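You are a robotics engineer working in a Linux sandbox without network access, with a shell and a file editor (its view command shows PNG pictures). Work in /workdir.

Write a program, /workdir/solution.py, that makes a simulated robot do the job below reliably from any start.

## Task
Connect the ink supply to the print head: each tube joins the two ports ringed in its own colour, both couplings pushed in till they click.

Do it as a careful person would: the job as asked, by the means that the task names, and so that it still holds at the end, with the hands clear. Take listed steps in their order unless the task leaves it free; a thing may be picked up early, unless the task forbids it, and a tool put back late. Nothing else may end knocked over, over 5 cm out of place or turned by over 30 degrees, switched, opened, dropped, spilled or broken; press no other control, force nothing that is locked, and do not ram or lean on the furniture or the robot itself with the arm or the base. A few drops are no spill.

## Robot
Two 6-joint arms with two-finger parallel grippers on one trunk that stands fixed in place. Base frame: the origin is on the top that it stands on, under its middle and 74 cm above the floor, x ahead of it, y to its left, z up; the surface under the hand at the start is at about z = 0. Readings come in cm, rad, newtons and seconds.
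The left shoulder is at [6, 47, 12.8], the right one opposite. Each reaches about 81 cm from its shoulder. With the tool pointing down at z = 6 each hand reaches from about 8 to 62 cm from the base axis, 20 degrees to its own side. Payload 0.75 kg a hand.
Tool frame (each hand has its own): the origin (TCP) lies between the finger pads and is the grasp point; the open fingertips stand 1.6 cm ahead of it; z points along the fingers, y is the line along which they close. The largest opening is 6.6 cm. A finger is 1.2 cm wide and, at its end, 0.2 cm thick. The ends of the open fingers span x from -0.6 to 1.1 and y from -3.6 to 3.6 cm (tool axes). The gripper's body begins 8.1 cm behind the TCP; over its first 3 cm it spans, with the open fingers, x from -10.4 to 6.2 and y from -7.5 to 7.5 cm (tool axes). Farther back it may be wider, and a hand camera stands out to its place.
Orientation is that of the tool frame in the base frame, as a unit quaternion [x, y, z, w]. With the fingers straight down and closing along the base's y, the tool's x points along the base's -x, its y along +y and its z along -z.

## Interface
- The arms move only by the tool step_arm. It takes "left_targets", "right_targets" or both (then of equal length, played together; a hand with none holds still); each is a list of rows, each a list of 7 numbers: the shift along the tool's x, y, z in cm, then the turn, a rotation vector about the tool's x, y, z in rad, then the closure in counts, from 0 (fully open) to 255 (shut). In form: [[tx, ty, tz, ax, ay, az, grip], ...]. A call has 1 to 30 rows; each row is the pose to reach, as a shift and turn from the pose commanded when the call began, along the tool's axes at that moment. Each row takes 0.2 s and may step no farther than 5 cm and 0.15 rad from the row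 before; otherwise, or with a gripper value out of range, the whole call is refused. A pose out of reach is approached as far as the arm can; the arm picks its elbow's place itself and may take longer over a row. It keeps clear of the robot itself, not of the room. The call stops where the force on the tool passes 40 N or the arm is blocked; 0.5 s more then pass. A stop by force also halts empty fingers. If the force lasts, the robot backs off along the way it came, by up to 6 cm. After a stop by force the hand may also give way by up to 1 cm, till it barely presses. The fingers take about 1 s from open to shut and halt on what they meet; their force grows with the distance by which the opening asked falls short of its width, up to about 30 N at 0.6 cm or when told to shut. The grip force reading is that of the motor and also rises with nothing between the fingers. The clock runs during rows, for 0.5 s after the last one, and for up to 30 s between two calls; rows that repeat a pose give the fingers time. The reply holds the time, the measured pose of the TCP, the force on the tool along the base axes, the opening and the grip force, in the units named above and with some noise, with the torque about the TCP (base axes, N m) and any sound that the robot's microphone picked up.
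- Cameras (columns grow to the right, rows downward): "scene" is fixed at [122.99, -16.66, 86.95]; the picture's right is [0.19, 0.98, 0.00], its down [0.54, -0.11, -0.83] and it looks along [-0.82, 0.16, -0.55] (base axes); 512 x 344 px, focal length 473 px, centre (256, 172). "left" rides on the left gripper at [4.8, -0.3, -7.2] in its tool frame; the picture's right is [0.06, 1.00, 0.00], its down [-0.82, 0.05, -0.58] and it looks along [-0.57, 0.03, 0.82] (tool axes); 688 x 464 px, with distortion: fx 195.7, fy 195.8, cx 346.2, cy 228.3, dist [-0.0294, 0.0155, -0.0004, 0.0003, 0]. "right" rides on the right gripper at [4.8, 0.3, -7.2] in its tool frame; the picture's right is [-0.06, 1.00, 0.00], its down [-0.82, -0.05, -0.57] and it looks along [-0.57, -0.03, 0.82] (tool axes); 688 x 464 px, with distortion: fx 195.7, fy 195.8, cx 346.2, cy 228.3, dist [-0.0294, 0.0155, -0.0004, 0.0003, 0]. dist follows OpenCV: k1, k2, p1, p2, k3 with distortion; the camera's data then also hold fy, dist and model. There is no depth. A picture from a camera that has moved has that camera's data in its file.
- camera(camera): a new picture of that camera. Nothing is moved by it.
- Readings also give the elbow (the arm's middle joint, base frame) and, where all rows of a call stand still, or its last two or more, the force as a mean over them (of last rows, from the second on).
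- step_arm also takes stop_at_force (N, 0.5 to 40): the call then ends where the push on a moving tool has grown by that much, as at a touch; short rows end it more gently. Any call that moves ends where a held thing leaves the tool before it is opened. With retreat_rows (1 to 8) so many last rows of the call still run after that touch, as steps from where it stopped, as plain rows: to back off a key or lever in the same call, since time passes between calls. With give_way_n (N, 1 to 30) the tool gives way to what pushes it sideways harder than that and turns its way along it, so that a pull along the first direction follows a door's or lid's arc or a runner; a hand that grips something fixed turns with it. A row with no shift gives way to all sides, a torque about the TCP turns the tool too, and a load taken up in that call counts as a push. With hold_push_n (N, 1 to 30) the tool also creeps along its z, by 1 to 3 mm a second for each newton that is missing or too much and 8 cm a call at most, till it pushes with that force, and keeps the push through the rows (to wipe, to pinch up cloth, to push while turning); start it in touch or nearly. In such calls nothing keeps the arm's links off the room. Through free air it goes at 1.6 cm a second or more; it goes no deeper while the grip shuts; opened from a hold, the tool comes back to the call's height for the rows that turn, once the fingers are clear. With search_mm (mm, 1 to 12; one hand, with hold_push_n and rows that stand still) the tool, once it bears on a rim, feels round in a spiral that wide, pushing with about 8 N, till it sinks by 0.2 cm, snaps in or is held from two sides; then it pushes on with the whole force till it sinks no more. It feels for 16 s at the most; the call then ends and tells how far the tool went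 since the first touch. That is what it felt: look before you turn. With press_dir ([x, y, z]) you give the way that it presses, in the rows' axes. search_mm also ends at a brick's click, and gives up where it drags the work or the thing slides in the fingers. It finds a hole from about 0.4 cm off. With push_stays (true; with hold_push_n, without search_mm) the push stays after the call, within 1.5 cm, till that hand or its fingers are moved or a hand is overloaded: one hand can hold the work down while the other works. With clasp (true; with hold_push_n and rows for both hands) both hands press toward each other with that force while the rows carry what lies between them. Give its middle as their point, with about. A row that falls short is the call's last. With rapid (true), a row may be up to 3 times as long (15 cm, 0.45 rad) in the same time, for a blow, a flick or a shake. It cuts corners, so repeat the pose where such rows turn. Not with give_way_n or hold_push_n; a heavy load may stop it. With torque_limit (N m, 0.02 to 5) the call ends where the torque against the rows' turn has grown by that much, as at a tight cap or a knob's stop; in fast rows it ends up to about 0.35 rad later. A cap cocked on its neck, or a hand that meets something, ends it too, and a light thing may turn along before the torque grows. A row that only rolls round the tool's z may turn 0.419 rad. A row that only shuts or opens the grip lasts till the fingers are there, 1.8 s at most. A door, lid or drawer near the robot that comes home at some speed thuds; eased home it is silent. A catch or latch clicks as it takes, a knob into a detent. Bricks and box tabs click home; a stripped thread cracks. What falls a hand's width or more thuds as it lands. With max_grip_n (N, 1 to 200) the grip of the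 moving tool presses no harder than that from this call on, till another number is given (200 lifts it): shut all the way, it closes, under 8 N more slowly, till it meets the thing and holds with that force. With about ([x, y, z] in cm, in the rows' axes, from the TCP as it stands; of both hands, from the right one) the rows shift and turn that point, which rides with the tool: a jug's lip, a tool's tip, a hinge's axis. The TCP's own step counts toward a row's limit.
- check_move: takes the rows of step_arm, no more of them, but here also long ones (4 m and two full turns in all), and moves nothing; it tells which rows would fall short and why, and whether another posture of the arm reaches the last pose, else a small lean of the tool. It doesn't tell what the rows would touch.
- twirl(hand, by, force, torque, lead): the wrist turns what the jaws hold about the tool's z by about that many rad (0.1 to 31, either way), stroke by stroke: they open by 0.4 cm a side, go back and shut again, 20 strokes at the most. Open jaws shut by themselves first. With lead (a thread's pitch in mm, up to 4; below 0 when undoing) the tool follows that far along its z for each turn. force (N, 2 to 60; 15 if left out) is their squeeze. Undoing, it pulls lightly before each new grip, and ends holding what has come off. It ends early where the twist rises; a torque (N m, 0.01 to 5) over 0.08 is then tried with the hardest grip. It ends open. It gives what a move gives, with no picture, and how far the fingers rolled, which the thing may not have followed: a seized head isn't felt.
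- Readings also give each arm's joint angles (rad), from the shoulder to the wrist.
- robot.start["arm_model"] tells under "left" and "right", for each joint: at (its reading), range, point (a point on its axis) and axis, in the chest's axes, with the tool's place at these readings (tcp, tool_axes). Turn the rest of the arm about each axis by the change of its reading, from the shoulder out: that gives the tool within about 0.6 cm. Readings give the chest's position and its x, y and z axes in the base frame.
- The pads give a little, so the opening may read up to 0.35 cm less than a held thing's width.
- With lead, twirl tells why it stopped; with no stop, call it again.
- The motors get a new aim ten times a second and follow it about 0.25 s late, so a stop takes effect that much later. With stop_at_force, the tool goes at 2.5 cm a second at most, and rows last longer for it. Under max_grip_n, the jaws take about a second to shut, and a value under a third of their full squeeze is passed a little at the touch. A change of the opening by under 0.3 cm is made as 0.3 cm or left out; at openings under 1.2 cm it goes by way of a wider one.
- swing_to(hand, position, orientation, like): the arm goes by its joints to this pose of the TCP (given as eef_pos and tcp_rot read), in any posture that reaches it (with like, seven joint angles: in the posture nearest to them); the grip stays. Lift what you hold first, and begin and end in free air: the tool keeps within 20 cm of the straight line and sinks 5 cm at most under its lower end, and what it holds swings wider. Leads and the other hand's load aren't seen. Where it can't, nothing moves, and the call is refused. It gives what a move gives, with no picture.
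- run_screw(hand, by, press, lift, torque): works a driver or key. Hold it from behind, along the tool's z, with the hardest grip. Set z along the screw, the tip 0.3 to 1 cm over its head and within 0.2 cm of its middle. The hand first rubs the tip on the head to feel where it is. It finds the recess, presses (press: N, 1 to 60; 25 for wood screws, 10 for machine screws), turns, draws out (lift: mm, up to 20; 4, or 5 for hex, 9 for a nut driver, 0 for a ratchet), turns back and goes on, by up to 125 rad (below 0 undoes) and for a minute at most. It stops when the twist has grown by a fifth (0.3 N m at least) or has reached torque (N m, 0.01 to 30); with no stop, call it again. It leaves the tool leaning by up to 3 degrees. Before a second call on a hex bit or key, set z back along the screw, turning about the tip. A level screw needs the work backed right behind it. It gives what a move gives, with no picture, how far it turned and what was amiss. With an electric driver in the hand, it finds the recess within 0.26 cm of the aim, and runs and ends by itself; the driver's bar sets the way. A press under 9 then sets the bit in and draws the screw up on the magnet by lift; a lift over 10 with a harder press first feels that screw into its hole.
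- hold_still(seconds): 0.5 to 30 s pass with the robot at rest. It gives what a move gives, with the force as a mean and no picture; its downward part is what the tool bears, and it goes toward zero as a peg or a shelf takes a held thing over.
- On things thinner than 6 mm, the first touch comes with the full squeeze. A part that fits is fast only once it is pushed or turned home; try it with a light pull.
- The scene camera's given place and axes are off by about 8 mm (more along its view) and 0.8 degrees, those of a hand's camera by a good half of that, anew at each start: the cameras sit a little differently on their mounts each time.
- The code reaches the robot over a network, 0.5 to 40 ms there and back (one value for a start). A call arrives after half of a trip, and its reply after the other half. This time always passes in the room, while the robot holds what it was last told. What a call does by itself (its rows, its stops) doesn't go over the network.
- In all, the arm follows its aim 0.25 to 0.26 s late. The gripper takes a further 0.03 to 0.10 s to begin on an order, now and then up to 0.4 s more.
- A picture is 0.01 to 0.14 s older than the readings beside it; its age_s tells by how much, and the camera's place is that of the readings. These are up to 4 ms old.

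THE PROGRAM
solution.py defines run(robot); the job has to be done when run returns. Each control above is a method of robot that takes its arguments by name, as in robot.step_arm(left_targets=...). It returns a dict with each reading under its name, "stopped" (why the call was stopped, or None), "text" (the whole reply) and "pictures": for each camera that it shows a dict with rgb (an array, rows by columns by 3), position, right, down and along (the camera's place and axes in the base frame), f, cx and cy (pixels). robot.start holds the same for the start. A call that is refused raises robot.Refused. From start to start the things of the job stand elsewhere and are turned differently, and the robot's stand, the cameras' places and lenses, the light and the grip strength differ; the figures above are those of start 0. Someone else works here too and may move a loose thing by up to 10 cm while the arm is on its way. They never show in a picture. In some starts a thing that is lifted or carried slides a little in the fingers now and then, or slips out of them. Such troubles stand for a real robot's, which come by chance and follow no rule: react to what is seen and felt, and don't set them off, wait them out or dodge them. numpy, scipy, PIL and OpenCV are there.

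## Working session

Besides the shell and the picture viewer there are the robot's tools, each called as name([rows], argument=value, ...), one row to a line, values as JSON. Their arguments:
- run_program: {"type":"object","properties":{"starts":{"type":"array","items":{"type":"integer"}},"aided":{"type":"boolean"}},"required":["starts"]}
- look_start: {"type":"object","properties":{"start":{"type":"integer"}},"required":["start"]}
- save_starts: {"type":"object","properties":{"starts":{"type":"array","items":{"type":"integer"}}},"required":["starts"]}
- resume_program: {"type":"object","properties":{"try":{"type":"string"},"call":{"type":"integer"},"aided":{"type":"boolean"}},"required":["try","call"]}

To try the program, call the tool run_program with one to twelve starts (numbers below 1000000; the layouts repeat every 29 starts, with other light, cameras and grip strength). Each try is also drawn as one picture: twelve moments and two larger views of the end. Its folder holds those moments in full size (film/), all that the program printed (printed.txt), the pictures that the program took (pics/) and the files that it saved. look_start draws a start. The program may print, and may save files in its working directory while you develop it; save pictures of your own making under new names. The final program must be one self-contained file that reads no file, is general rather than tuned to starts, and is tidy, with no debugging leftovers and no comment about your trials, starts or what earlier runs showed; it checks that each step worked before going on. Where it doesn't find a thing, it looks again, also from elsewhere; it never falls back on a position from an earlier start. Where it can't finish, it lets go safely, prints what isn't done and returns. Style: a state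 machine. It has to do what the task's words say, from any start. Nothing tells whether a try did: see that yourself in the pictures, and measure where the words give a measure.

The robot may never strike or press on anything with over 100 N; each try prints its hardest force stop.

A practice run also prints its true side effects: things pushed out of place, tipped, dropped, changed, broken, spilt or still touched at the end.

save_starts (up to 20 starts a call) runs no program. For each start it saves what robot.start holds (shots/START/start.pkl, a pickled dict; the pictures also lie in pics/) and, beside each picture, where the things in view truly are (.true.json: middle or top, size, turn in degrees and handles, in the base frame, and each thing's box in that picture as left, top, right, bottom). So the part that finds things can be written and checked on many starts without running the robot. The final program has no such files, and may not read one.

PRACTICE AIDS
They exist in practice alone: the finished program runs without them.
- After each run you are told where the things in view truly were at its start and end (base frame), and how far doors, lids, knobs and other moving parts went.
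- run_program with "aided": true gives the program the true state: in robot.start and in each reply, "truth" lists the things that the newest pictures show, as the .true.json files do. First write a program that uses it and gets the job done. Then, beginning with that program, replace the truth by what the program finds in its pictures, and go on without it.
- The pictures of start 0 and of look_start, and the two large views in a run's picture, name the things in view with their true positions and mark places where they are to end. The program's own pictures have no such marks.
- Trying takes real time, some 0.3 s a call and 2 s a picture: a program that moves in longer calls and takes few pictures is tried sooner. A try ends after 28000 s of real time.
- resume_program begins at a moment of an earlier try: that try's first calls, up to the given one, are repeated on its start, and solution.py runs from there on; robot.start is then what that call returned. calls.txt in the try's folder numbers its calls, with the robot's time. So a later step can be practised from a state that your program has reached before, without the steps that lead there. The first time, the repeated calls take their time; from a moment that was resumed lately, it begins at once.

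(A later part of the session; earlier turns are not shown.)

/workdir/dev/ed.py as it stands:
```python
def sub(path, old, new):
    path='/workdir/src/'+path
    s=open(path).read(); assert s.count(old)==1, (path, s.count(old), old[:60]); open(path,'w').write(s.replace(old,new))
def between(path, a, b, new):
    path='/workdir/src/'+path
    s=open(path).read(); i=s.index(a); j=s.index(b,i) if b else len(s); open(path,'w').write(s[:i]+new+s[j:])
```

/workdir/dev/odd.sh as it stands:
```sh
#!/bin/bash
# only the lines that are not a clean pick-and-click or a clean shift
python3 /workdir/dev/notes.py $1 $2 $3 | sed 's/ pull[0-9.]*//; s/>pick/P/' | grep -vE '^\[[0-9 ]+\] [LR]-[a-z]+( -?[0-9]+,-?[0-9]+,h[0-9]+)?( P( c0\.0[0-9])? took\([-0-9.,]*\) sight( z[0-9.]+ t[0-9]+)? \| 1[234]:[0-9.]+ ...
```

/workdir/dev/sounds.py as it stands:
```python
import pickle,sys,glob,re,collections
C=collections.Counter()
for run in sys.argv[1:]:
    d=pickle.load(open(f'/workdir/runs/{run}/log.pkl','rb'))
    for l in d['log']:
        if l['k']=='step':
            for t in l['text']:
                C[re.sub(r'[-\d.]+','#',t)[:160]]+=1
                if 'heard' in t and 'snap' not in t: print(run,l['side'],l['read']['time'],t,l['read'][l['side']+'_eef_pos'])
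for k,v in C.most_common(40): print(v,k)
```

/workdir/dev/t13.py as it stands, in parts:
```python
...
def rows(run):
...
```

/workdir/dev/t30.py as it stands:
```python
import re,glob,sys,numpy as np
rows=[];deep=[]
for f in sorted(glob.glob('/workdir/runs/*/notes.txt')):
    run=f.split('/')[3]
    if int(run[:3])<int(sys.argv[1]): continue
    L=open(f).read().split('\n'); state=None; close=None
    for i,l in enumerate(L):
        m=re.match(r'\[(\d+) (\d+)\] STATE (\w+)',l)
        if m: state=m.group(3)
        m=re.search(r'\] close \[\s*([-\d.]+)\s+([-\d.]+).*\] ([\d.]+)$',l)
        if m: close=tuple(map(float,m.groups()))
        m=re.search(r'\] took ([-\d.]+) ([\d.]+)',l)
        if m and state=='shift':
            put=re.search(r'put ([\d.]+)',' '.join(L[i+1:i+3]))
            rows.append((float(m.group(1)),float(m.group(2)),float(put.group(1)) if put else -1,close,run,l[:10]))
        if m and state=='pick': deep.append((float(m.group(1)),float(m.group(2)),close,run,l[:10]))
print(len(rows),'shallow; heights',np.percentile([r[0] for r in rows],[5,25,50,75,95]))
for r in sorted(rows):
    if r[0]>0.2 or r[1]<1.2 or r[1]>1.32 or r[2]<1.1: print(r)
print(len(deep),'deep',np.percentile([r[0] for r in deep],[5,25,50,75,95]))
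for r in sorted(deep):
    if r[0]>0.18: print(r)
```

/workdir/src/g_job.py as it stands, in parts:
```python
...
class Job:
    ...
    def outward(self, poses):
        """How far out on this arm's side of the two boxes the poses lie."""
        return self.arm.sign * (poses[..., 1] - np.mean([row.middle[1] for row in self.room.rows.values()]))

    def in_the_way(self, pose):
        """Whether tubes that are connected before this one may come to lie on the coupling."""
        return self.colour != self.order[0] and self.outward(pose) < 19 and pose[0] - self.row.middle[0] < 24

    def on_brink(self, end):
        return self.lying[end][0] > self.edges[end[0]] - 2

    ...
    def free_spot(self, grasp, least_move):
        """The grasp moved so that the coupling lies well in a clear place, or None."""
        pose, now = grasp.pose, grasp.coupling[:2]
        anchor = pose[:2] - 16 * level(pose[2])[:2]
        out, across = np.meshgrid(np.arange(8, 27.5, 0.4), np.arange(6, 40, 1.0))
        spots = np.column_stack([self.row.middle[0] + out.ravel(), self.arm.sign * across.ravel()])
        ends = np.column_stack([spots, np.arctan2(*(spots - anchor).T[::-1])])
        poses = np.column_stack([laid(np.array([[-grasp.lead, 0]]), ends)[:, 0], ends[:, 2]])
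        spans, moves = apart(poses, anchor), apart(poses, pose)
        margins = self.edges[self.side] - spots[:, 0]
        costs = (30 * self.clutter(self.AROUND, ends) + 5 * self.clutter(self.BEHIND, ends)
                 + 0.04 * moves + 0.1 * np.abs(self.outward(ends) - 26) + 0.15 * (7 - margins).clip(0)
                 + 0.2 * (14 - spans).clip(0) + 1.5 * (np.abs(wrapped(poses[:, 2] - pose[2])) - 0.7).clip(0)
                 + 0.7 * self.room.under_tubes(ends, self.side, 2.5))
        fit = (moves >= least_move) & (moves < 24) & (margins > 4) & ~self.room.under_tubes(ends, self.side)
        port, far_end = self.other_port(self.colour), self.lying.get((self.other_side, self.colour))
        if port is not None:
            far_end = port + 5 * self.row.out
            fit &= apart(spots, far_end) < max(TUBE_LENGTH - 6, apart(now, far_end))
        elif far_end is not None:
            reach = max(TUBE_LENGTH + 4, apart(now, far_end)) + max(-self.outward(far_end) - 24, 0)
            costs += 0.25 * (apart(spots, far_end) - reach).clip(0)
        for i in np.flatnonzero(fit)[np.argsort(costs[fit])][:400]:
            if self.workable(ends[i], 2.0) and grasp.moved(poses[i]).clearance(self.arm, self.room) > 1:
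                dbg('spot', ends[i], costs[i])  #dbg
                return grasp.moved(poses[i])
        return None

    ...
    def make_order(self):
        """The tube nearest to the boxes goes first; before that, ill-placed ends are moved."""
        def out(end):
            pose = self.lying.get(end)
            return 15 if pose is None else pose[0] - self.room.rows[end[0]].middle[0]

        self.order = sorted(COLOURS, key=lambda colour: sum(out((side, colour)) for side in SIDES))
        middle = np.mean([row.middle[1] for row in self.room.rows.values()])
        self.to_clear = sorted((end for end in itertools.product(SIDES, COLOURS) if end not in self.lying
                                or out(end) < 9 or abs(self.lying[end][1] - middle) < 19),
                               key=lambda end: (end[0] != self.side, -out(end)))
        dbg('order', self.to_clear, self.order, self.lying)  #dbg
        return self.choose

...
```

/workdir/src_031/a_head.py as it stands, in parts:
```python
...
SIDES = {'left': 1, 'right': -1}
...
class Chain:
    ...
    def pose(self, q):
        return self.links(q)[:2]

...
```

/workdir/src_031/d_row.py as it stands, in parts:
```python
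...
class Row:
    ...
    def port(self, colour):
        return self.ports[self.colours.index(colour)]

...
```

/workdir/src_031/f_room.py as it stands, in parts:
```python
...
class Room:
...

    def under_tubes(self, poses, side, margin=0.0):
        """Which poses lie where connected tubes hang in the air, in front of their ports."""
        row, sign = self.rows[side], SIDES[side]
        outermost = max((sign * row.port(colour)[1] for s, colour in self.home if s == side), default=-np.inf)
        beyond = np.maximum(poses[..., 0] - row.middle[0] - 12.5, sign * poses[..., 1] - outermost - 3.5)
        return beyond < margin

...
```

run_program(starts=[3026,3033,3060,5000,5001,5002,5003,5004,5005,5006,5007,5008])

```text
start 3026: the program ran to its end; ended at 734 s after 555 calls; force stops 0; side effects: none; picture: runs/032_start3026/film.png
truly, at the start (base frame, cm): yellow ink tube middle [41.0, 13.3, 0.3]; yellow coupling middle [43.4, -12.9, 0.7], turned -174.0 degrees; yellow coupling middle [38.6, 39.5, 0.7], turned 6.0 degrees; black ink tube middle [31.2, -9.9, 0.4]; black coupling middle [30.6, -35.2, 0.7], turned 169.0 degrees; black coupling middle [20.6, 12.4, 0.7], turned 53.0 degrees; green ink tube middle [32.3, 8.6, 0.4]; green coupling middle [38.8, -16.2, 0.7], turned -159.0 degrees; green coupling middle [30.1, 34.6, 0.7], turned 10.0 degrees; pink ink tube middle [36.4, -1.5, 0.3]; pink coupling middle [36.2, -27.8, 0.7], turned -178.0 degrees; pink coupling middle [37.9, 24.6, 0.7], turned -3.0 degrees; white ink tube middle [27.0, 4.2, 0.5]; white coupling middle [17.3, -19.9, 0.7], turned 139.0 degrees; white coupling middle [34.8, 29.2, 0.7], turned -9.0 degrees; blue ink tube middle [22.4, -5.1, 0.3]
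truly, at the end (base frame, cm): yellow ink tube middle [26.8, 5.3, 2.7]; yellow coupling middle [17.2, -14.2, 4.0], turned 99.0 degrees; yellow coupling middle [17.2, 24.5, 4.0], turned 75.0 degrees; black ink tube middle [27.1, -9.4, 1.9]; black coupling middle [17.2, -27.7, 4.0], turned 93.0 degrees; black coupling middle [17.2, 9.3, 4.0], turned 89.0 degrees; green ink tube middle [28.2, 6.0, 2.2]; green coupling middle [17.2, -5.3, 4.0], turned -93.0 degrees; green coupling middle [17.2, 20.7, 4.0], turned -90.0 degrees; pink ink tube middle [29.8, -7.0, 1.8]; pink coupling middle [17.2, -18.8, 4.0], turned 109.0 degrees; pink coupling middle [17.2, 5.5, 4.0], turned 90.0 degrees; white ink tube middle [29.8, 1.5, 1.6]; white coupling middle [17.2, -9.8, 4.0], turned 93.0 degrees; white coupling middle [17.2, 13.1, 4.0], turned 90.0 degrees; blue ink tube middle [25.5, -3.2, 1.7]
calls 555 sim 734.3 real 1182 cpu 14

start 3033: the program ran to its end; ended at 777 s after 586 calls; force stops 0; side effects: none; picture: runs/032_start3033/film.png
truly, at the start (base frame, cm): yellow ink tube middle [40.9, 4.4, 0.3]; yellow coupling middle [43.7, -21.8, 0.7], turned -174.0 degrees; yellow coupling middle [38.1, 30.5, 0.7], turned 6.0 degrees; black ink tube middle [36.0, -5.4, 0.3]; black coupling middle [34.8, -31.7, 0.7], turned 176.0 degrees; black coupling middle [37.3, 20.8, 0.7], turned -3.0 degrees; green ink tube middle [34.4, 2.1, 0.3]; green coupling middle [34.1, -24.2, 0.7], turned 178.0 degrees; green coupling middle [34.7, 28.4, 0.7], turned 0.0 degrees; pink ink tube middle [23.4, -9.4, 0.3]; pink coupling middle [24.5, -35.7, 0.7], turned 0.0 degrees; pink coupling middle [22.4, 16.9, 0.7], turned -178.0 degrees; white ink tube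 middle [18.1, 8.9, 0.3]; white coupling middle [20.4, -17.3, 0.7], turned -162.0 degrees; white coupling middle [15.7, 35.0, 0.7], turned 5.0 degrees; blue ink tube middle [26.6, 0.6, 0.4]
truly, at the end (base frame, cm): yellow ink tube middle [26.6, 5.0, 2.9]; yellow coupling middle [17.2, -14.2, 4.0], turned -76.0 degrees; yellow coupling middle [17.2, 24.5, 4.0], turned 86.0 degrees; black ink tube middle [27.2, -9.1, 2.6]; black coupling middle [17.2, -27.7, 4.0], turned 85.0 degrees; black coupling middle [17.2, 9.3, 4.0], turned 88.0 degrees; green ink tube middle [29.6, 7.0, 1.8]; green coupling middle [17.2, -5.3, 4.0], turned 92.0 degrees; green coupling middle [17.2, 20.7, 4.0], turned 89.0 degrees; pink ink tube middle [29.6, -6.2, 1.7]; pink coupling middle [17.2, -18.8, 4.0], turned -91.0 degrees; pink coupling middle [17.2, 5.5, 4.0], turned 87.0 degrees; white ink tube middle [29.8, 1.8, 1.8]; white coupling middle [17.2, -9.8, 4.0], turned -91.0 degrees; white coupling middle [17.2, 13.1, 4.0], turned -90.0 degrees; blue ink tube middle [25.4, -3.2, 1.6]
calls 586 sim 777.5 real 1263 cpu 15

start 3060: the program ran to its end; ended at 915 s after 715 calls; force stops 1, the hardest at 40 N; side effects: none; picture: runs/032_start3060/film.png
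truly, at the start (base frame, cm): yellow ink tube middle [42.3, 12.7, 0.3]; yellow coupling middle [43.7, -13.6, 0.7], turned -177.0 degrees; yellow coupling middle [41.0, 38.9, 0.7], turned 3.0 degrees; black ink tube middle [38.8, 0.3, 0.3]; black coupling middle [38.4, -26.0, 0.7], turned 179.0 degrees; black coupling middle [39.3, 26.5, 0.7], turned -1.0 degrees; green ink tube middle [34.1, 5.1, 0.3]; green coupling middle [34.6, -21.2, 0.7], turned -179.0 degrees; green coupling middle [33.7, 31.3, 0.7], turned -178.0 degrees; pink ink tube middle [22.1, 3.6, 0.5]; pink coupling middle [16.9, -21.9, 0.7], turned 177.0 degrees; pink coupling middle [24.7, 29.0, 0.7], turned 14.0 degrees; white ink tube middle [21.8, 10.4, 0.4]; white coupling middle [24.7, -15.6, 0.7], turned 180.0 degrees; white coupling middle [21.6, 36.1, 0.7], turned -15.0 degrees; blue ink tube middle [21.6, -2.8, 0.3]
truly, at the end (base frame, cm): yellow ink tube middle [26.6, 5.3, 3.1]; yellow coupling middle [17.2, -14.2, 4.0], turned 95.0 degrees; yellow coupling middle [17.2, 24.5, 4.0], turned -91.0 degrees; black ink tube middle [27.3, -8.6, 2.6]; black coupling middle [17.2, -27.8, 4.0], turned 91.0 degrees; black coupling middle [17.2, 9.3, 4.1], turned 92.0 degrees; green ink tube middle [29.6, 7.6, 1.8]; green coupling middle [17.2, -5.3, 4.0], turned 100.0 degrees; green coupling middle [17.2, 20.7, 4.0], turned -87.0 degrees; pink ink tube middle [28.2, -4.2, 2.3]; pink coupling middle [17.4, -18.7, 4.0], turned -88.0 degrees; pink coupling middle [17.3, 5.5, 4.0], turned 95.0 degrees; white ink tube middle [29.7, 2.0, 1.8]; white coupling middle [17.2, -9.8, 4.0], turned -90.0 degrees; white coupling middle [17.2, 13.1, 4.0], turned -90.0 degrees; blue ink tube middle [25.4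, -3.2, 1.7]
calls 715 sim 915.4 real 1584 cpu 17

start 5000: the program ran to its end; ended at 822 s after 627 calls; force stops 0; side effects: none; picture: runs/032_start5000/film.png
truly, at the start (base frame, cm): yellow ink tube middle [41.7, 7.9, 0.3]; yellow coupling middle [42.8, -18.4, 0.7], turned -177.0 degrees; yellow coupling middle [40.6, 34.2, 0.7], turned 2.0 degrees; black ink tube middle [41.0, -2.4, 0.3]; black coupling middle [42.5, -28.6, 0.7], turned -177.0 degrees; black coupling middle [39.7, 23.8, 0.7], turned -174.0 degrees; green ink tube middle [24.5, 10.5, 0.3]; green coupling middle [18.6, -15.0, 0.8], turned -9.0 degrees; green coupling middle [27.9, 36.5, 0.7], turned 172.0 degrees; pink ink tube middle [34.9, -6.1, 0.3]; pink coupling middle [37.0, -32.3, 0.7], turned 5.0 degrees; pink coupling middle [32.7, 20.1, 0.7], turned -175.0 degrees; white ink tube middle [19.8, 4.7, 0.3]; white coupling middle [17.2, -20.9, 0.7], turned 157.0 degrees; white coupling middle [18.2, 30.9, 0.7], turned 5.0 degrees; blue ink tube middle [23.6, -6.3, 0.4]
truly, at the end (base frame, cm): yellow ink tube middle [26.6, 5.1, 3.1]; yellow coupling middle [17.2, -14.3, 4.0], turned 92.0 degrees; yellow coupling middle [17.2, 24.5, 4.0], turned 89.0 degrees; black ink tube middle [27.3, -9.3, 2.7]; black coupling middle [17.2, -27.8, 4.0], turned -133.0 degrees; black coupling middle [17.2, 9.3, 4.0], turned 94.0 degrees; green ink tube middle [27.2, 4.6, 1.7]; green coupling middle [17.2, -5.3, 4.0], turned 91.0 degrees; green coupling middle [17.2, 20.7, 4.0], turned 91.0 degrees; pink ink tube middle [29.8, -6.3, 1.8]; pink coupling middle [17.2, -18.8, 4.0], turned 91.0 degrees; pink coupling middle [17.2, 5.5, 4.0], turned -84.0 degrees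; white ink tube middle [29.9, 2.1, 1.9]; white coupling middle [17.2, -9.8, 4.0], turned -87.0 degrees; white coupling middle [17.2, 13.1, 4.0], turned 92.0 degrees; blue ink tube middle [25.6, -2.8, 1.7]
calls 627 sim 821.9 real 1270 cpu 16

start 5001: the program ran to its end; ended at 639 s after 496 calls; force stops 0; side effects: none; picture: runs/032_start5001/film.png
truly, at the start (base frame, cm): yellow ink tube middle [42.3, 4.5, 0.3]; yellow coupling middle [41.1, -21.7, 0.7], turned 177.0 degrees; yellow coupling middle [43.6, 30.8, 0.7], turned -3.0 degrees; black ink tube middle [36.5, -8.3, 0.3]; black coupling middle [35.2, -34.5, 0.7], turned 177.0 degrees; black coupling middle [37.8, 18.0, 0.7], turned -3.0 degrees; green ink tube middle [32.6, 8.3, 0.3]; green coupling middle [33.5, -17.9, 0.7], turned -178.0 degrees; green coupling middle [31.7, 34.6, 0.7], turned -177.0 degrees; pink ink tube middle [20.6, 8.6, 0.3]; pink coupling middle [19.2, -17.7, 0.7], turned -3.0 degrees; pink coupling middle [22.0, 34.8, 0.7], turned 177.0 degrees; white ink tube middle [25.3, -1.1, 0.4]; white coupling middle [20.1, -26.8, 0.7], turned -11.0 degrees; white coupling middle [31.0, 24.4, 0.7], turned 169.0 degrees; blue ink tube middle [27.2, 2.4, 0.3]
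truly, at the end (base frame, cm): yellow ink tube middle [26.6, 4.9, 2.8]; yellow coupling middle [17.2, -14.3, 4.0], turned 138.0 degrees; yellow coupling middle [17.2, 24.5, 4.0], turned 91.0 degrees; black ink tube middle [27.2, -9.1, 2.6]; black coupling middle [17.2, -27.8, 4.0], turned 93.0 degrees; black coupling middle [17.2, 9.3, 4.0], turned 88.0 degrees; green ink tube middle [29.6, 7.4, 1.7]; green coupling middle [17.2, -5.3, 4.0], turned -114.0 degrees; green coupling middle [17.2, 20.7, 4.0], turned 86.0 degrees; pink ink tube middle [29.7, -6.0, 1.6]; pink coupling middle [17.2, -18.8, 4.0], turned 90.0 degrees; pink coupling middle [17.2, 5.5, 4.0], turned 90.0 degrees; white ink tube middle [29.6, 0.7, 1.6]; white coupling middle [17.2, -9.8, 4.0], turned -93.0 degrees; white coupling middle [17.2, 13.1, 4.0], turned 89.0 degrees; blue ink tube middle [25.8, -3.3, 2.7]
calls 496 sim 639.3 real 1096 cpu 12

start 5002: the program ran to its end; ended at 616 s after 472 calls; force stops 0; side effects: none; picture: runs/032_start5002/film.png
truly, at the start (base frame, cm): yellow ink tube middle [40.9, 3.4, 0.3]; yellow coupling middle [42.9, -22.8, 0.7], turned -175.0 degrees; yellow coupling middle [38.6, 29.6, 0.7], turned 9.0 degrees; black ink tube middle [37.0, -4.6, 0.3]; black coupling middle [36.0, -30.9, 0.7], turned 177.0 degrees; black coupling middle [35.3, 21.5, 0.7], turned 12.0 degrees; green ink tube middle [32.7, 13.3, 0.3]; green coupling middle [32.8, -12.8, 0.7], turned 175.0 degrees; green coupling middle [29.9, 39.4, 0.7], turned 7.0 degrees; pink ink tube middle [30.3, -4.6, 0.3]; pink coupling middle [30.2, -30.9, 0.7], turned 0.0 degrees; pink coupling middle [30.4, 21.6, 0.7], turned 180.0 degrees; white ink tube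 middle [20.0, 9.1, 0.3]; white coupling middle [20.7, -17.2, 0.7], turned -165.0 degrees; white coupling middle [19.2, 35.4, 0.7], turned 1.0 degrees; blue ink tube middle [27.2, 2.3, 0.3]
truly, at the end (base frame, cm): yellow ink tube middle [26.6, 4.9, 2.9]; yellow coupling middle [17.2, -14.3, 4.0], turned 94.0 degrees; yellow coupling middle [17.2, 24.5, 4.0], turned 87.0 degrees; black ink tube middle [27.2, -9.1, 2.5]; black coupling middle [17.2, -27.7, 4.0], turned 94.0 degrees; black coupling middle [17.2, 9.3, 4.0], turned 72.0 degrees; green ink tube middle [29.6, 7.4, 1.8]; green coupling middle [17.2, -5.3, 4.0], turned 91.0 degrees; green coupling middle [17.2, 20.7, 4.0], turned 88.0 degrees; pink ink tube middle [29.7, -6.3, 1.7]; pink coupling middle [17.2, -18.8, 4.0], turned 92.0 degrees; pink coupling middle [17.2, 5.5, 4.0], turned 46.0 degrees; white ink tube middle [29.9, 1.4, 1.7]; white coupling middle [17.2, -9.8, 4.0], turned 90.0 degrees; white coupling middle [17.2, 13.1, 4.0], turned 89.0 degrees; blue ink tube middle [25.4, -3.3, 1.7]
calls 472 sim 616.2 real 980 cpu 11

start 5003: the program ran to its end; ended at 1026 s after 779 calls; force stops 0; side effects: none; picture: runs/032_start5003/film.png
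truly, at the start (base frame, cm): yellow ink tube middle [42.3, 12.7, 0.3]; yellow coupling middle [43.7, -13.6, 0.7], turned -177.0 degrees; yellow coupling middle [41.0, 38.9, 0.7], turned 3.0 degrees; black ink tube middle [38.8, 0.3, 0.3]; black coupling middle [38.4, -26.0, 0.7], turned 179.0 degrees; black coupling middle [39.3, 26.5, 0.7], turned -1.0 degrees; green ink tube middle [34.1, 5.1, 0.3]; green coupling middle [34.6, -21.2, 0.7], turned -179.0 degrees; green coupling middle [33.7, 31.3, 0.7], turned -178.0 degrees; pink ink tube middle [22.1, 3.6, 0.5]; pink coupling middle [16.9, -21.9, 0.7], turned 177.0 degrees; pink coupling middle [24.7, 29.0, 0.7], turned 14.0 degrees; white ink tube middle [21.8, 10.4, 0.4]; white coupling middle [24.7, -15.6, 0.7], turned 180.0 degrees; white coupling middle [21.6, 36.1, 0.7], turned -15.0 degrees; blue ink tube middle [21.6, -2.8, 0.3]
truly, at the end (base frame, cm): yellow ink tube middle [26.1, 5.5, 2.4]; yellow coupling middle [17.2, -14.3, 4.0], turned 90.0 degrees; yellow coupling middle [17.2, 24.5, 4.0], turned 90.0 degrees; black ink tube middle [25.7, -9.7, 2.6]; black coupling middle [17.2, -27.7, 4.0], turned -129.0 degrees; black coupling middle [17.2, 9.3, 4.0], turned 89.0 degrees; green ink tube middle [29.6, 7.3, 1.9]; green coupling middle [17.2, -5.3, 4.0], turned 51.0 degrees; green coupling middle [17.2, 20.7, 4.0], turned 91.0 degrees; pink ink tube middle [29.1, -6.9, 1.5]; pink coupling middle [17.2, -18.8, 4.0], turned 90.0 degrees; pink coupling middle [17.2, 5.5, 4.0], turned 90.0 degrees; white ink tube middle [25.6, 4.2, 1.9]; white coupling middle [17.2, -9.8, 4.0], turned 90.0 degrees; white coupling middle [17.2, 13.1, 4.0], turned 90.0 degrees; blue ink tube middle [23.7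, -2.5, 2.5]
calls 779 sim 1026.0 real 1624 cpu 23

start 5004: the program ran to its end; ended at 891 s after 662 calls; force stops 0; side effects: none; picture: runs/032_start5004/film.png
truly, at the start (base frame, cm): yellow ink tube middle [40.3, 8.0, 0.3]; yellow coupling middle [43.1, -18.1, 0.7], turned -174.0 degrees; yellow coupling middle [37.7, 34.2, 0.7], turned 6.0 degrees; black ink tube middle [37.1, -9.1, 0.3]; black coupling middle [36.4, -35.3, 0.7], turned 178.0 degrees; black coupling middle [38.0, 17.2, 0.7], turned -2.0 degrees; green ink tube middle [33.7, 3.9, 0.3]; green coupling middle [35.7, -22.3, 0.7], turned -21.0 degrees; green coupling middle [31.7, 30.1, 0.7], turned -175.0 degrees; pink ink tube middle [23.5, -12.2, 0.3]; pink coupling middle [24.5, -38.5, 0.7], turned 2.0 degrees; pink coupling middle [22.3, 14.0, 0.7], turned -177.0 degrees; white ink tube middle [27.2, 16.5, 0.3]; white coupling middle [26.6, -9.7, 0.7], turned -38.0 degrees; white coupling middle [27.8, 42.8, 0.7], turned -2.0 degrees; blue ink tube middle [23.5, 10.2, 0.3]
truly, at the end (base frame, cm): yellow ink tube middle [26.6, 5.0, 2.9]; yellow coupling middle [17.2, -14.3, 4.0], turned -91.0 degrees; yellow coupling middle [17.2, 24.5, 4.0], turned 87.0 degrees; black ink tube middle [27.2, -9.1, 2.6]; black coupling middle [17.2, -27.8, 4.0], turned 91.0 degrees; black coupling middle [17.2, 9.3, 4.0], turned 87.0 degrees; green ink tube middle [29.6, 7.5, 1.8]; green coupling middle [17.2, -5.3, 4.0], turned 86.0 degrees; green coupling middle [17.2, 20.7, 4.0], turned 90.0 degrees; pink ink tube middle [29.3, -5.9, 1.6]; pink coupling middle [17.2, -18.8, 4.0], turned 89.0 degrees; pink coupling middle [17.2, 5.5, 4.0], turned 90.0 degrees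; white ink tube middle [29.9, 1.2, 1.8]; white coupling middle [17.2, -9.8, 4.0], turned 91.0 degrees; white coupling middle [17.2, 13.1, 4.0], turned -74.0 degrees; blue ink tube middle [25.8, -3.0, 2.2]
calls 662 sim 890.7 real 1325 cpu 18

start 5005: the program ran to its end; ended at 695 s after 531 calls; force stops 0; side effects: none; picture: runs/032_start5005/film.png
truly, at the start (base frame, cm): yellow ink tube middle [40.9, 4.4, 0.3]; yellow coupling middle [43.7, -21.8, 0.7], turned -174.0 degrees; yellow coupling middle [38.1, 30.5, 0.7], turned 6.0 degrees; black ink tube middle [36.0, -5.4, 0.3]; black coupling middle [34.8, -31.7, 0.7], turned 176.0 degrees; black coupling middle [37.3, 20.8, 0.7], turned -3.0 degrees; green ink tube middle [34.4, 2.1, 0.3]; green coupling middle [34.1, -24.2, 0.7], turned 178.0 degrees; green coupling middle [34.7, 28.4, 0.7], turned 0.0 degrees; pink ink tube middle [23.4, -9.4, 0.3]; pink coupling middle [24.5, -35.7, 0.7], turned 0.0 degrees; pink coupling middle [22.4, 16.9, 0.7], turned -178.0 degrees; white ink tube middle [18.1, 8.9, 0.3]; white coupling middle [20.4, -17.3, 0.7], turned -162.0 degrees; white coupling middle [15.7, 35.0, 0.7], turned 5.0 degrees; blue ink tube middle [26.6, 0.6, 0.4]
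truly, at the end (base frame, cm): yellow ink tube middle [26.6, 4.9, 2.9]; yellow coupling middle [17.2, -14.2, 4.0], turned -155.0 degrees; yellow coupling middle [17.2, 24.5, 4.0], turned 91.0 degrees; black ink tube middle [27.2, -9.1, 2.6]; black coupling middle [17.2, -27.8, 4.0], turned 81.0 degrees; black coupling middle [17.2, 9.3, 4.0], turned -74.0 degrees; green ink tube middle [29.6, 7.0, 1.8]; green coupling middle [17.2, -5.3, 4.0], turned 91.0 degrees; green coupling middle [17.2, 20.7, 4.0], turned 90.0 degrees; pink ink tube middle [29.6, -6.5, 1.7]; pink coupling middle [17.2, -18.8, 4.0], turned -91.0 degrees; pink coupling middle [17.2, 5.5, 4.0], turned 85.0 degrees; white ink tube middle [29.8, 2.2, 1.8]; white coupling middle [17.2, -9.8, 4.0], turned -93.0 degrees; white coupling middle [17.2, 13.1, 4.0], turned -91.0 degrees; blue ink tube middle [25.3, -3.2, 1.6]
calls 531 sim 695.3 real 1088 cpu 14

start 5006: the program ran to its end; ended at 735 s after 558 calls; force stops 0; side effects: none; picture: runs/032_start5006/film.png
truly, at the start (base frame, cm): yellow ink tube middle [40.6, 12.7, 0.3]; yellow coupling middle [41.6, -13.5, 0.7], turned -178.0 degrees; yellow coupling middle [39.6, 39.0, 0.7], turned 2.0 degrees; black ink tube middle [37.0, 0.2, 0.3]; black coupling middle [35.4, -26.0, 0.7], turned 177.0 degrees; black coupling middle [38.7, 26.4, 0.7], turned -4.0 degrees; green ink tube middle [35.2, 17.2, 0.3]; green coupling middle [34.0, -9.0, 0.7], turned 178.0 degrees; green coupling middle [36.4, 43.4, 0.7], turned 178.0 degrees; pink ink tube middle [21.7, -6.0, 0.3]; pink coupling middle [24.5, -32.2, 0.7], turned 6.0 degrees; pink coupling middle [18.8, 20.1, 0.7], turned -174.0 degrees; white ink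 tube middle [30.1, 7.4, 0.3]; white coupling middle [29.9, -18.9, 0.7], turned -167.0 degrees; white coupling middle [30.3, 33.7, 0.7], turned -1.0 degrees; blue ink tube middle [25.5, 12.3, 0.3]
truly, at the end (base frame, cm): yellow ink tube middle [26.6, 10.0, 2.9]; yellow coupling middle [17.2, -9.3, 4.0], turned -74.0 degrees; yellow coupling middle [17.2, 29.5, 4.0], turned 89.0 degrees; black ink tube middle [27.2, -4.1, 2.7]; black coupling middle [17.2, -22.8, 4.0], turned 91.0 degrees; black coupling middle [17.2, 14.3, 4.0], turned 85.0 degrees; green ink tube middle [29.6, 12.5, 1.8]; green coupling middle [17.2, -0.3, 4.0], turned -170.0 degrees; green coupling middle [17.2, 25.7, 4.0], turned 90.0 degrees; pink ink tube middle [29.7, -0.8, 1.8]; pink coupling middle [17.2, -13.8, 4.0], turned 88.0 degrees; pink coupling middle [17.2, 10.5, 4.0], turned 91.0 degrees; white ink tube middle [29.9, 6.5, 1.8]; white coupling middle [17.2, -4.8, 4.0], turned -102.0 degrees; white coupling middle [17.2, 18.1, 4.0], turned 89.0 degrees; blue ink tube middle [25.3, 1.7, 1.7]
calls 558 sim 734.5 real 1159 cpu 14

start 5007: the program ran to its end; ended at 761 s after 574 calls; force stops 0; side effects: none; picture: runs/032_start5007/film.png
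truly, at the start (base frame, cm): yellow ink tube middle [41.7, 2.2, 0.3]; yellow coupling middle [41.6, -24.1, 0.7], turned 180.0 degrees; yellow coupling middle [42.0, 28.5, 0.7], turned -1.0 degrees; black ink tube middle [37.4, 0.8, 0.3]; black coupling middle [38.1, -25.5, 0.7], turned -178.0 degrees; black coupling middle [36.8, 27.1, 0.7], turned 1.0 degrees; green ink tube middle [34.3, 9.3, 0.3]; green coupling middle [34.1, -17.0, 0.7], turned 180.0 degrees; green coupling middle [34.4, 35.5, 0.7], turned -180.0 degrees; pink ink tube middle [28.0, -4.8, 0.3]; pink coupling middle [25.0, -30.9, 0.7], turned -7.0 degrees; pink coupling middle [30.9, 21.3, 0.7], turned 174.0 degrees; white ink tube middle [19.6, 11.6, 0.3]; white coupling middle [19.4, -14.7, 0.7], turned -167.0 degrees; white coupling middle [19.7, 37.9, 0.7], turned -1.0 degrees; blue ink tube middle [25.3, 8.7, 0.3]
truly, at the end (base frame, cm): yellow ink tube middle [26.6, 9.9, 3.0]; yellow coupling middle [17.2, -9.3, 4.0], turned -90.0 degrees; yellow coupling middle [17.2, 29.5, 4.0], turned 92.0 degrees; black ink tube middle [27.2, -4.2, 2.7]; black coupling middle [17.2, -22.8, 4.0], turned 92.0 degrees; black coupling middle [17.2, 14.3, 4.0], turned 99.0 degrees; green ink tube middle [29.6, 12.2, 1.8]; green coupling middle [17.2, -0.3, 4.0], turned 92.0 degrees; green coupling middle [17.3, 25.7, 3.9], turned 80.0 degrees; pink ink tube middle [29.8, -0.7, 1.9]; pink coupling middle [17.2, -13.8, 4.0], turned 97.0 degrees; pink coupling middle [17.2, 10.5, 4.0], turned 95.0 degrees; white ink tube middle [29.8, 6.4, 1.7]; white coupling middle [17.2, -4.8, 4.0], turned 94.0 degrees; white coupling middle [17.2, 18.1, 4.0], turned -90.0 degrees; blue ink tube middle [25.4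, 1.7, 1.7]
calls 574 sim 761.1 real 1180 cpu 14

start 5008: the program ran to its end; ended at 721 s after 537 calls; force stops 0; side effects: none; picture: runs/032_start5008/film.png
truly, at the start (base frame, cm): yellow ink tube middle [42.6, 1.5, 0.3]; yellow coupling middle [42.7, -24.8, 0.7], turned -180.0 degrees; yellow coupling middle [42.5, 27.8, 0.7], turned 0.0 degrees; black ink tube middle [38.6, -8.7, 0.3]; black coupling middle [37.9, -34.9, 0.7], turned 179.0 degrees; black coupling middle [39.4, 17.6, 0.7], turned -2.0 degrees; green ink tube middle [26.8, 7.8, 0.4]; green coupling middle [17.6, -16.8, 0.7], turned 160.0 degrees; green coupling middle [37.8, 31.4, 0.7], turned 131.0 degrees; pink ink tube middle [30.7, -9.4, 0.3]; pink coupling middle [28.3, -35.4, 0.7], turned -4.0 degrees; pink coupling middle [37.4, 15.7, 0.7], turned 153.0 degrees; white ink tube middle [30.4, 13.3, 0.3]; white coupling middle [27.1, -12.8, 0.7], turned 175.0 degrees; white coupling middle [33.7, 39.3, 0.7], turned -8.0 degrees; blue ink tube middle [21.0, -5.3, 0.4]
truly, at the end (base frame, cm): yellow ink tube middle [26.5, 5.0, 2.9]; yellow coupling middle [17.2, -14.3, 4.0], turned 89.0 degrees; yellow coupling middle [17.2, 24.5, 4.0], turned 87.0 degrees; black ink tube middle [27.2, -9.3, 2.6]; black coupling middle [17.2, -27.8, 4.0], turned 89.0 degrees; black coupling middle [17.2, 9.3, 4.0], turned 90.0 degrees; green ink tube middle [28.7, 5.2, 1.8]; green coupling middle [17.2, -5.3, 4.0], turned 90.0 degrees; green coupling middle [17.2, 20.7, 4.0], turned 90.0 degrees; pink ink tube middle [29.3, -4.8, 1.9]; pink coupling middle [17.2, -18.8, 4.0], turned 90.0 degrees; pink coupling middle [17.2, 5.5, 4.0], turned 90.0 degrees; white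 ink tube middle [29.3, -0.6, 1.7]; white coupling middle [17.2, -9.8, 4.0], turned 118.0 degrees; white coupling middle [17.2, 13.1, 4.0], turned 91.0 degrees; blue ink tube middle [25.8, -3.4, 2.4]
calls 537 sim 721.4 real 1158 cpu 14
```

```bash
cd /workdir; grep -l "Not done" runs/032_*/printed.txt; dev/odd.sh 032_start3060,032_start5003,032_start5004 | cut -c1-420; python3 dev/sounds.py $(ls runs | grep ^032_) | cut -c1-160; grep -n "force on the tool pa\|blocked" runs/032_*/notes.txt | cut -c1-200; python3 dev/t30.py 32 | cut -c1-120; grep -h " down " runs/032_*/notes.txt | awk '$4>0.14' | wc -l
```

```text
===== 032_start3060
[62 81] R-yellow 45,-13,h273 >shift to 37,-27,h-104/0.6 {down 0.03} took(-0.09,1.25)
[81 108] R-white 26,-16,h270 >shift to 27,-27,h-87/0.4 {down -0.11} took(-0.14,1.25)
[100 133] R-blue 20,-29,h260 >shift >tug at 21,-24,h252 to 31,-27,h-75/0.3 took(-0.34,0.32)
[120 160] R-pink 18,-22,h263 >shift >tug at 21,-6,h234 haul 31,1,h243 took(-0.17,0.32)
[145 190] L-blue 24,23,h85 >shift to 28,21,h68/0.7 {down -0.04} took(-0.08,1.25)
[164 216] L-white 21,25,h92 >shift [0 16]  to 38,31,h53/2.4 {down 0.14} took(0.01,1.25)
[183 243] L-pink 27,35,h111 P took(0.01,1.25) sight | 6:0.02 o0.20 12:0.87* OK
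[290 376] R-white 27,-20,h241 P c0.16 >tug at 30,-14,h243 to 33,-27,h-100/0.3 took(0.31,0.29)
[308 398] R-white 30,-27,h269 P took(-0.20,1.25) sight | 6:-0.03 o0.12 12:0.82* OK
[387 499] R-green 37,-21,h260 P c0.31 >shift c0.30 to 34,-22,h-108/0.6 {down 0.10} took(0.02,1.25)
[430 552] R-black 40,-26,h269 P took(-0.11,1.25) sight | 6:0.19 8:0.49 10:0.71 12:0.81 14:0.81 13:1.16 13:1.13! >back_out >lay_back to 33,-27,h-113/0.2
[465 596] R-black 33,-27,h223 P took(-0.22,1.25) sight | 6:-0.12 o0.12 6:0.12 8:0.15 10:0.14 12:0.17 14:0.25 13:0.36 13:0.67 >back_out sight | 6:-0.06 o-0.08 6:-0.07 o-0.07 6:-0.06 | 6:-0.06 o-0.09 6:-0.06 o-0.05 6:-0.05 | 6:0.00 o-0.01 6:-0.01 o-0.03 6:-0.01 8:0.02 10:0.16 12:0.47 14:0.89 13:0.88 13:0.86 >back_out >lay_back to 39,-29,h-115/0.4
[539 689] R-black 39,-33,h194 P took(-0.21,1.25) sight | 6:0.09 o0.16 12:0.84* OK
[567 724] L-black 37,13,h102 P c0.19 >defer
[603 770] R-yellow 36,-20,h265 P c0.03 took(-0.07,1.25) sight | 6:0.14 o0.30 12:1.02* OK
[632 807] L-black 35,12,h62 P c0.11 >shift c0.17 to 39,11,h48/2.1 {down 0.07} took(0.05,1.25)
[649 829] L-black 38,11,h45 P took(-0.24,1.25) sight | 6:0.15 o0.15 6:0.15 8:0.16 10:0.16 12:0.16 | 6:-0.08 o0.17 6:0.18 8:0.18 10:0.15 12:0.15 14:0.17 >back_out sight | 6:0.11 o0.12 6:0.12 o0.20 13:0.72* OK >check_ports {{}} >check_ports {{}} >check_ports >finish
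===== 032_start5003
[62 82] R-yellow 45,-13,h275 >shift to 36,-27,h-104/0.6 {down -0.07} took(-0.23,1.26)
[81 111] R-white 26,-16,h270 >shift to 27,-27,h-87/0.4 {down 0.05} took(0.00,1.26)
[100 136] R-blue 20,-29,h260 >shift >tug at 21,-24,h252 to 30,-27,h-74/0.3 took(-0.33,0.28)
[120 163] R-pink 18,-22,h262 >shift >tug at 21,-6,h243 haul 31,2,h243 took(-0.15,0.34)
[145 195] L-blue 24,23,h85 >shift to 31,32,h71/2.4 {down 0.03} took(-0.07,1.26)
[164 222] L-white 21,26,h97 >shift [0 16]  to 39,31,h53/2.3 {down 0.09} took(-0.02,1.26)
[183 249] L-pink 25,36,h105 P >defer
[215 294] R-blue 30,-20,h300 P took(0.16,1.23) sight | 6:0.14 o0.24 6:0.27 8:0.43 10:0.48 12:0.50 14:0.52 13:0.72 13:0.75 >back_out sight | 6:-0.09 o0.03 14:0.77* OK
[313 418] R-white 27,-20,h241 P c0.11 >tug at 30,-14,h234 c0.10
[321 428] R-white 27,-19,h241 P c0.13 >tug at 31,-12,h243 to 32,-27,h-101/0.3 took(0.16,0.28)
[339 452] R-white 28,-19,h171 P c0.29 >tug at 32,-20,h171 c0.12 to 27,-27,h-167/0.9 took(0.39,0.34)
[361 481] R-white 29,-20,h121 P c0.13 >defer
[367 488] R-black 40,-26,h268 P took(-0.22,1.26) sight | 6:-0.05 o0.14 14:0.89* OK
[396 528] L-black 39,13,h96 P c0.47 >shift c0.39 >tug
[404 538] L-black 39,13,h98 P c0.46 >shift c0.43 to 33,15,h115/1.2 {down -0.01} took(-0.03,1.26)
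[421 562] L-black 33,15,h105 P took(0.35,1.26) >shift >tug at 34,11,h108 c0.06 to 41,11,h82/2.3 took(-0.06,0.25)
[445 593] L-black 40,11,h78 P c0.16 >shift c0.16 to 32,14,h104/1.4 {down 0.45} {down 0.07} took(0.04,1.26)
[463 619] L-black 32,14,h103 P took(-0.08,1.26) sight | 6:0.10 o0.10 6:0.12 o0.22 12:0.80* OK
[493 661] R-white 27,-20,h155 P c0.16 >tug at 31,-22,h207 c0.22 c0.19
[507 678] R-white 27,-20,h156 P c0.15 >tug at 31,-22,h207 c0.17 c0.20
[521 696] R-white 27,-20,h156 P c0.21 >tug at 32,-17,h270 c0.46 to 40,-27,h-74/0.3 took(0.46,0.17)
[571 761] L-white 38,18,h98 P c0.15 >defer
[604 807] R-yellow 37,-21,h288 P c0.17 >shift c0.21 to 40,-19,h-57/0.9 {down -0.06} took(-0.16,1.23)
[701 939] L-green 34,34,h101 P took(-0.02,1.26) sight | 12:0.96* OK >check_ports {{}} >check_ports {{'blue': array([0.15, 0.15, 0.18, 0.13]), 'pink': array([0.18, 0.2 , 0.2 , 0.18])}} >reseat 8:0.88 10:0.89 12:0.92 14:0.94 OK >check_ports {{'pink': array([0.18, 0.18, 0.18, 0.18])}} >reseat 8:0.98 10:0.99 12:1.06 14:1.18 OK >check_ports {{}} >check_ports {{}} >check_ports >finish
===== 032_start5004
[66 88] R-white 27,-10,h270 >shift c0.03 to 27,-27,h-90/0.7 {down -0.01} took(-0.02,1.24)
[85 113] R-blue 25,-16,h275 >shift c0.27 to 30,-27,h-77/0.5 {down -0.08} took(-0.06,1.24)
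[104 138] R-pink 25,-38,h272 >shift to 32,-34,h-60/1.0 {down 0.02} took(0.01,1.24)
[124 167] L-black 38,17,h90 >shift c0.21 c0.24
[136 190] L-black 38,17,h90 >shift c0.21 c0.24 >tug at 38,14,h90
[154 222] L-pink 22,16,h93 >shift c0.20 [0 16]  to 35,26,h64/1.5 {down 0.29} {down 0.27} {down 0.24} took(0.13,1.24)
[175 251] L-blue 23,25,h99 >shift [0 8]  to 26,30,h86/1.3 {down -0.01} took(-0.12,1.27)
[220 310] R-blue 31,-24,h283 P c0.31 >shift c0.30 to 25,-23,h-100/0.7 {down 0.13} took(0.05,1.24)
[237 332] R-blue 25,-23,h255 P took(-0.27,1.27) sight | 6:-0.01 o0.24 6:0.25 8:0.26 10:0.26 12:0.27 14:0.31 13:0.47 13:0.47 >back_out sight | 14:0.93* OK
[280 385] R-pink 29,-26,h270 P c0.16 >shift c0.15 to 32,-27,h-82/0.1 {down -0.04} took(-0.02,1.27)
[297 407] R-pink 32,-27,h281 P took(-0.22,1.27) sight | 6:0.06 o0.10 6:0.10 o0.28 12:0.95* OK
[380 519] R-white 27,-30,h272 P took(-0.25,1.27) sight | 6:-0.03 o0.17 12:0.85* OK
[407 554] R-green 36,-22,h266 P c0.06 >shift c0.12 to 34,-27,h-100/0.2 {down 0.04} took(-0.01,1.27)
[424 576] R-green 34,-28,h260 P took(-0.10,1.27) sight | 6:0.13 o0.26 12:0.93* OK
[478 647] L-black 38,17,h92 P c0.28 >shift
[486 657] L-black 38,17,h89 P c0.27 >shift >tug at 38,13,h90
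[496 671] L-black 38,17,h89 P c0.27 >shift >tug at 38,8,h90 to 35,25,h95/0.3 took(-0.02,0.30)
[546 743] R-black 38,-30,h266 P took(-0.15,1.27) sight | 6:-0.02 o0.10 6:0.10 o0.13 12:0.83* OK
[575 781] R-yellow 44,-18,h276 P took(-0.15,1.24) sight | 6:0.05 o0.28 14:0.96* OK
[604 820] L-yellow 38,28,h92 P took(0.47,1.24) >shift to 33,25,h109/0.2 {down 0.06} took(-0.00,1.27)
[627 847] L-yellow 34,25,h109 P took(-0.07,1.27) sight | 12:0.92* OK >check_ports {{}} >check_ports {{}} >check_ports >finish
216 stops so far: #, the hardest at # N
144 heard: snap
115 stopped in row # (right hand): the force on the tool changed by as much as was asked; the commanded pose now lies on the row's line, as far along as the too
107 stopped in row # (left hand): the force on the tool changed by as much as was asked; the commanded pose now lies on the row's line, as far along as the tool
1 stopped in row # (right hand): the force on the tool passed its limit at # N (the readings are from after the stop); the commanded pose is now the measured on
runs/032_start3060/notes.txt:343:[456 585] shove 13 1.13 [-0.11  0.42] [ 0.87 -1.16 -0.03] [-4.8, -0.5, 0.5]  stopped in row 6 (right hand): the force on the tool passed  
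81 shallow; heights [-0.14 -0.07 -0.02  0.01  0.07]
(-0.05, 1.46, 0.0, (19.35, -15.09, 0.2), '032_start5000', '[80 106] t')
157 deep [-0.24 -0.16 -0.11 -0.04  0.21]
(0.2, 1.25, (35.23, -26.26, 0.0), '032_start5006', '[452 599] ')
(0.21, 1.27, (27.77, -26.31, 0.01), '032_start3026', '[199 269] ')
(0.21, 1.27, (30.04, 24.89, 0.0), '032_start5007', '[335 455] ')
(0.22, 1.25, (24.24, -28.14, 0.02), '032_start5000', '[276 368] ')
(0.29, 1.26, (43.95, -22.36, 0.0), '032_start3033', '[509 679] ')
(0.35, 1.26, (32.72, 14.97, 0.0), '032_start5003', '[431 575] ')
(0.36, 1.27, (44.08, -15.87, 0.0), '032_start3026', '[505 671] ')
(0.47, 1.24, (37.93, 27.63, 0.0), '032_start5004', '[614 832] ')
(0.62, 1.27, (39.17, 13.62, 0.0), '032_start5000', '[497 659] ')
(0.7, 1.27, (43.31, -16.9, 0.0), '032_start5000', '[576 760] ')
17
```

```bash
cd /workdir && cp -r src src_032 && python3 - <<'E'
import sys; sys.path.insert(0,'dev')
from ed import *
between('f_room.py', "    def under_tubes(", "        beyond = np.maximum(", '''    def under_tubes(self, poses, side, margin=0.0, coming=()):
        """Which poses lie in front of the ports where connected tubes, and the coming ones, hang."""
        row, sign = self.rows[side], SIDES[side]
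        colours = [colour for s, colour in self.home if s == side] + list(coming)
        outermost = max((sign * row.port(colour)[1] for colour in colours), default=-np.inf)
''')
g='g_job.py'
between(g, "    def in_the_way(", "    def on_brink(", '''    def covered(self, poses, margin=0.0):
        """Which poses will have tubes hanging over them by the time that this one's turn comes."""
        return self.room.under_tubes(poses, self.side, margin, self.order[:self.order.index(self.colour)])

    def in_the_way(self, pose):
        """Whether tubes that are connected before this one may come to lie on or over the coupling."""
        between_boxes = self.outward(pose) < 19 and pose[0] - self.row.middle[0] < 24
        return self.colour != self.order[0] and (between_boxes or self.covered(pose, -1.0))

''')
sub(g, "+ 0.7 * self.room.under_tubes(ends, self.side, 2.5))", "+ 0.7 * self.covered(ends, 2.5) + 0.7 * self.covered(ends))")
sub(g, "or out(end) < 9 or abs(", "or out(end) < 12 or abs(")
E
grep -n -A18 "def make_order" src/g_job.py | cut -c1-130; grep -n -A10 "def under_tubes" src/f_room.py; ./build.sh dev 2600;  awk 'length>110 && !/#dbg$/ {print FILENAME": "FNR": "length}' src/*.py; python3 -c "
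for l in (15,1,2,5,8,12,20,24,9,16,10,27): print([s for s in range(6000,6029) if s%29==l][0], end=', ')"
```

```text
488:    def make_order(self):
489-        """The tube nearest to the boxes goes first; before that, ill-placed ends are moved."""
490-        def out(end):
491-            pose = self.lying.get(end)
492-            return 15 if pose is None else pose[0] - self.room.rows[end[0]].middle[0]
493-
494-        self.order = sorted(COLOURS, key=lambda colour: sum(out((side, colour)) for side in SIDES))
495-        middle = np.mean([row.middle[1] for row in self.room.rows.values()])
496-        self.to_clear = sorted((end for end in itertools.product(SIDES, COLOURS) if end not in self.lying
497-                                or out(end) < 12 or abs(self.lying[end][1] - middle) < 19),
498-                               key=lambda end: (end[0] != self.side, -out(end)))
499-        dbg('order', self.to_clear, self.order, self.lying)  #dbg
500-        return self.choose
501-
502-    def choose(self):
503-        """Chooses the next end; one that may fall off the table is moved before all else."""
504-        for end in sorted(set(self.lying) - self.room.home - self.rescued):
505-            if self.on_brink(end):
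506-                self.rescued.add(end)
44:    def under_tubes(self, poses, side, margin=0.0, coming=()):
45-        """Which poses lie in front of the ports where connected tubes, and the coming ones, hang."""
46-        row, sign = self.rows[side], SIDES[side]
47-        colours = [colour for s, colour in self.home if s == side] + list(coming)
48-        outermost = max((sign * row.port(colour)[1] for colour in colours), default=-np.inf)
49-        beyond = np.maximum(poses[..., 0] - row.middle[0] - 12.5, sign * poses[..., 1] - outermost - 3.5)
50-        return beyond < margin
51-
52-    def gap(self, points, side, feet=True):
53-        """Distance of the nearest point from anything hard but the table."""
54-        gaps = []
1779 solution.py
6018, 6004, 6005, 6008, 6011, 6015, 6023, 6027, 6012, 6019, 6013, 6001, 
```

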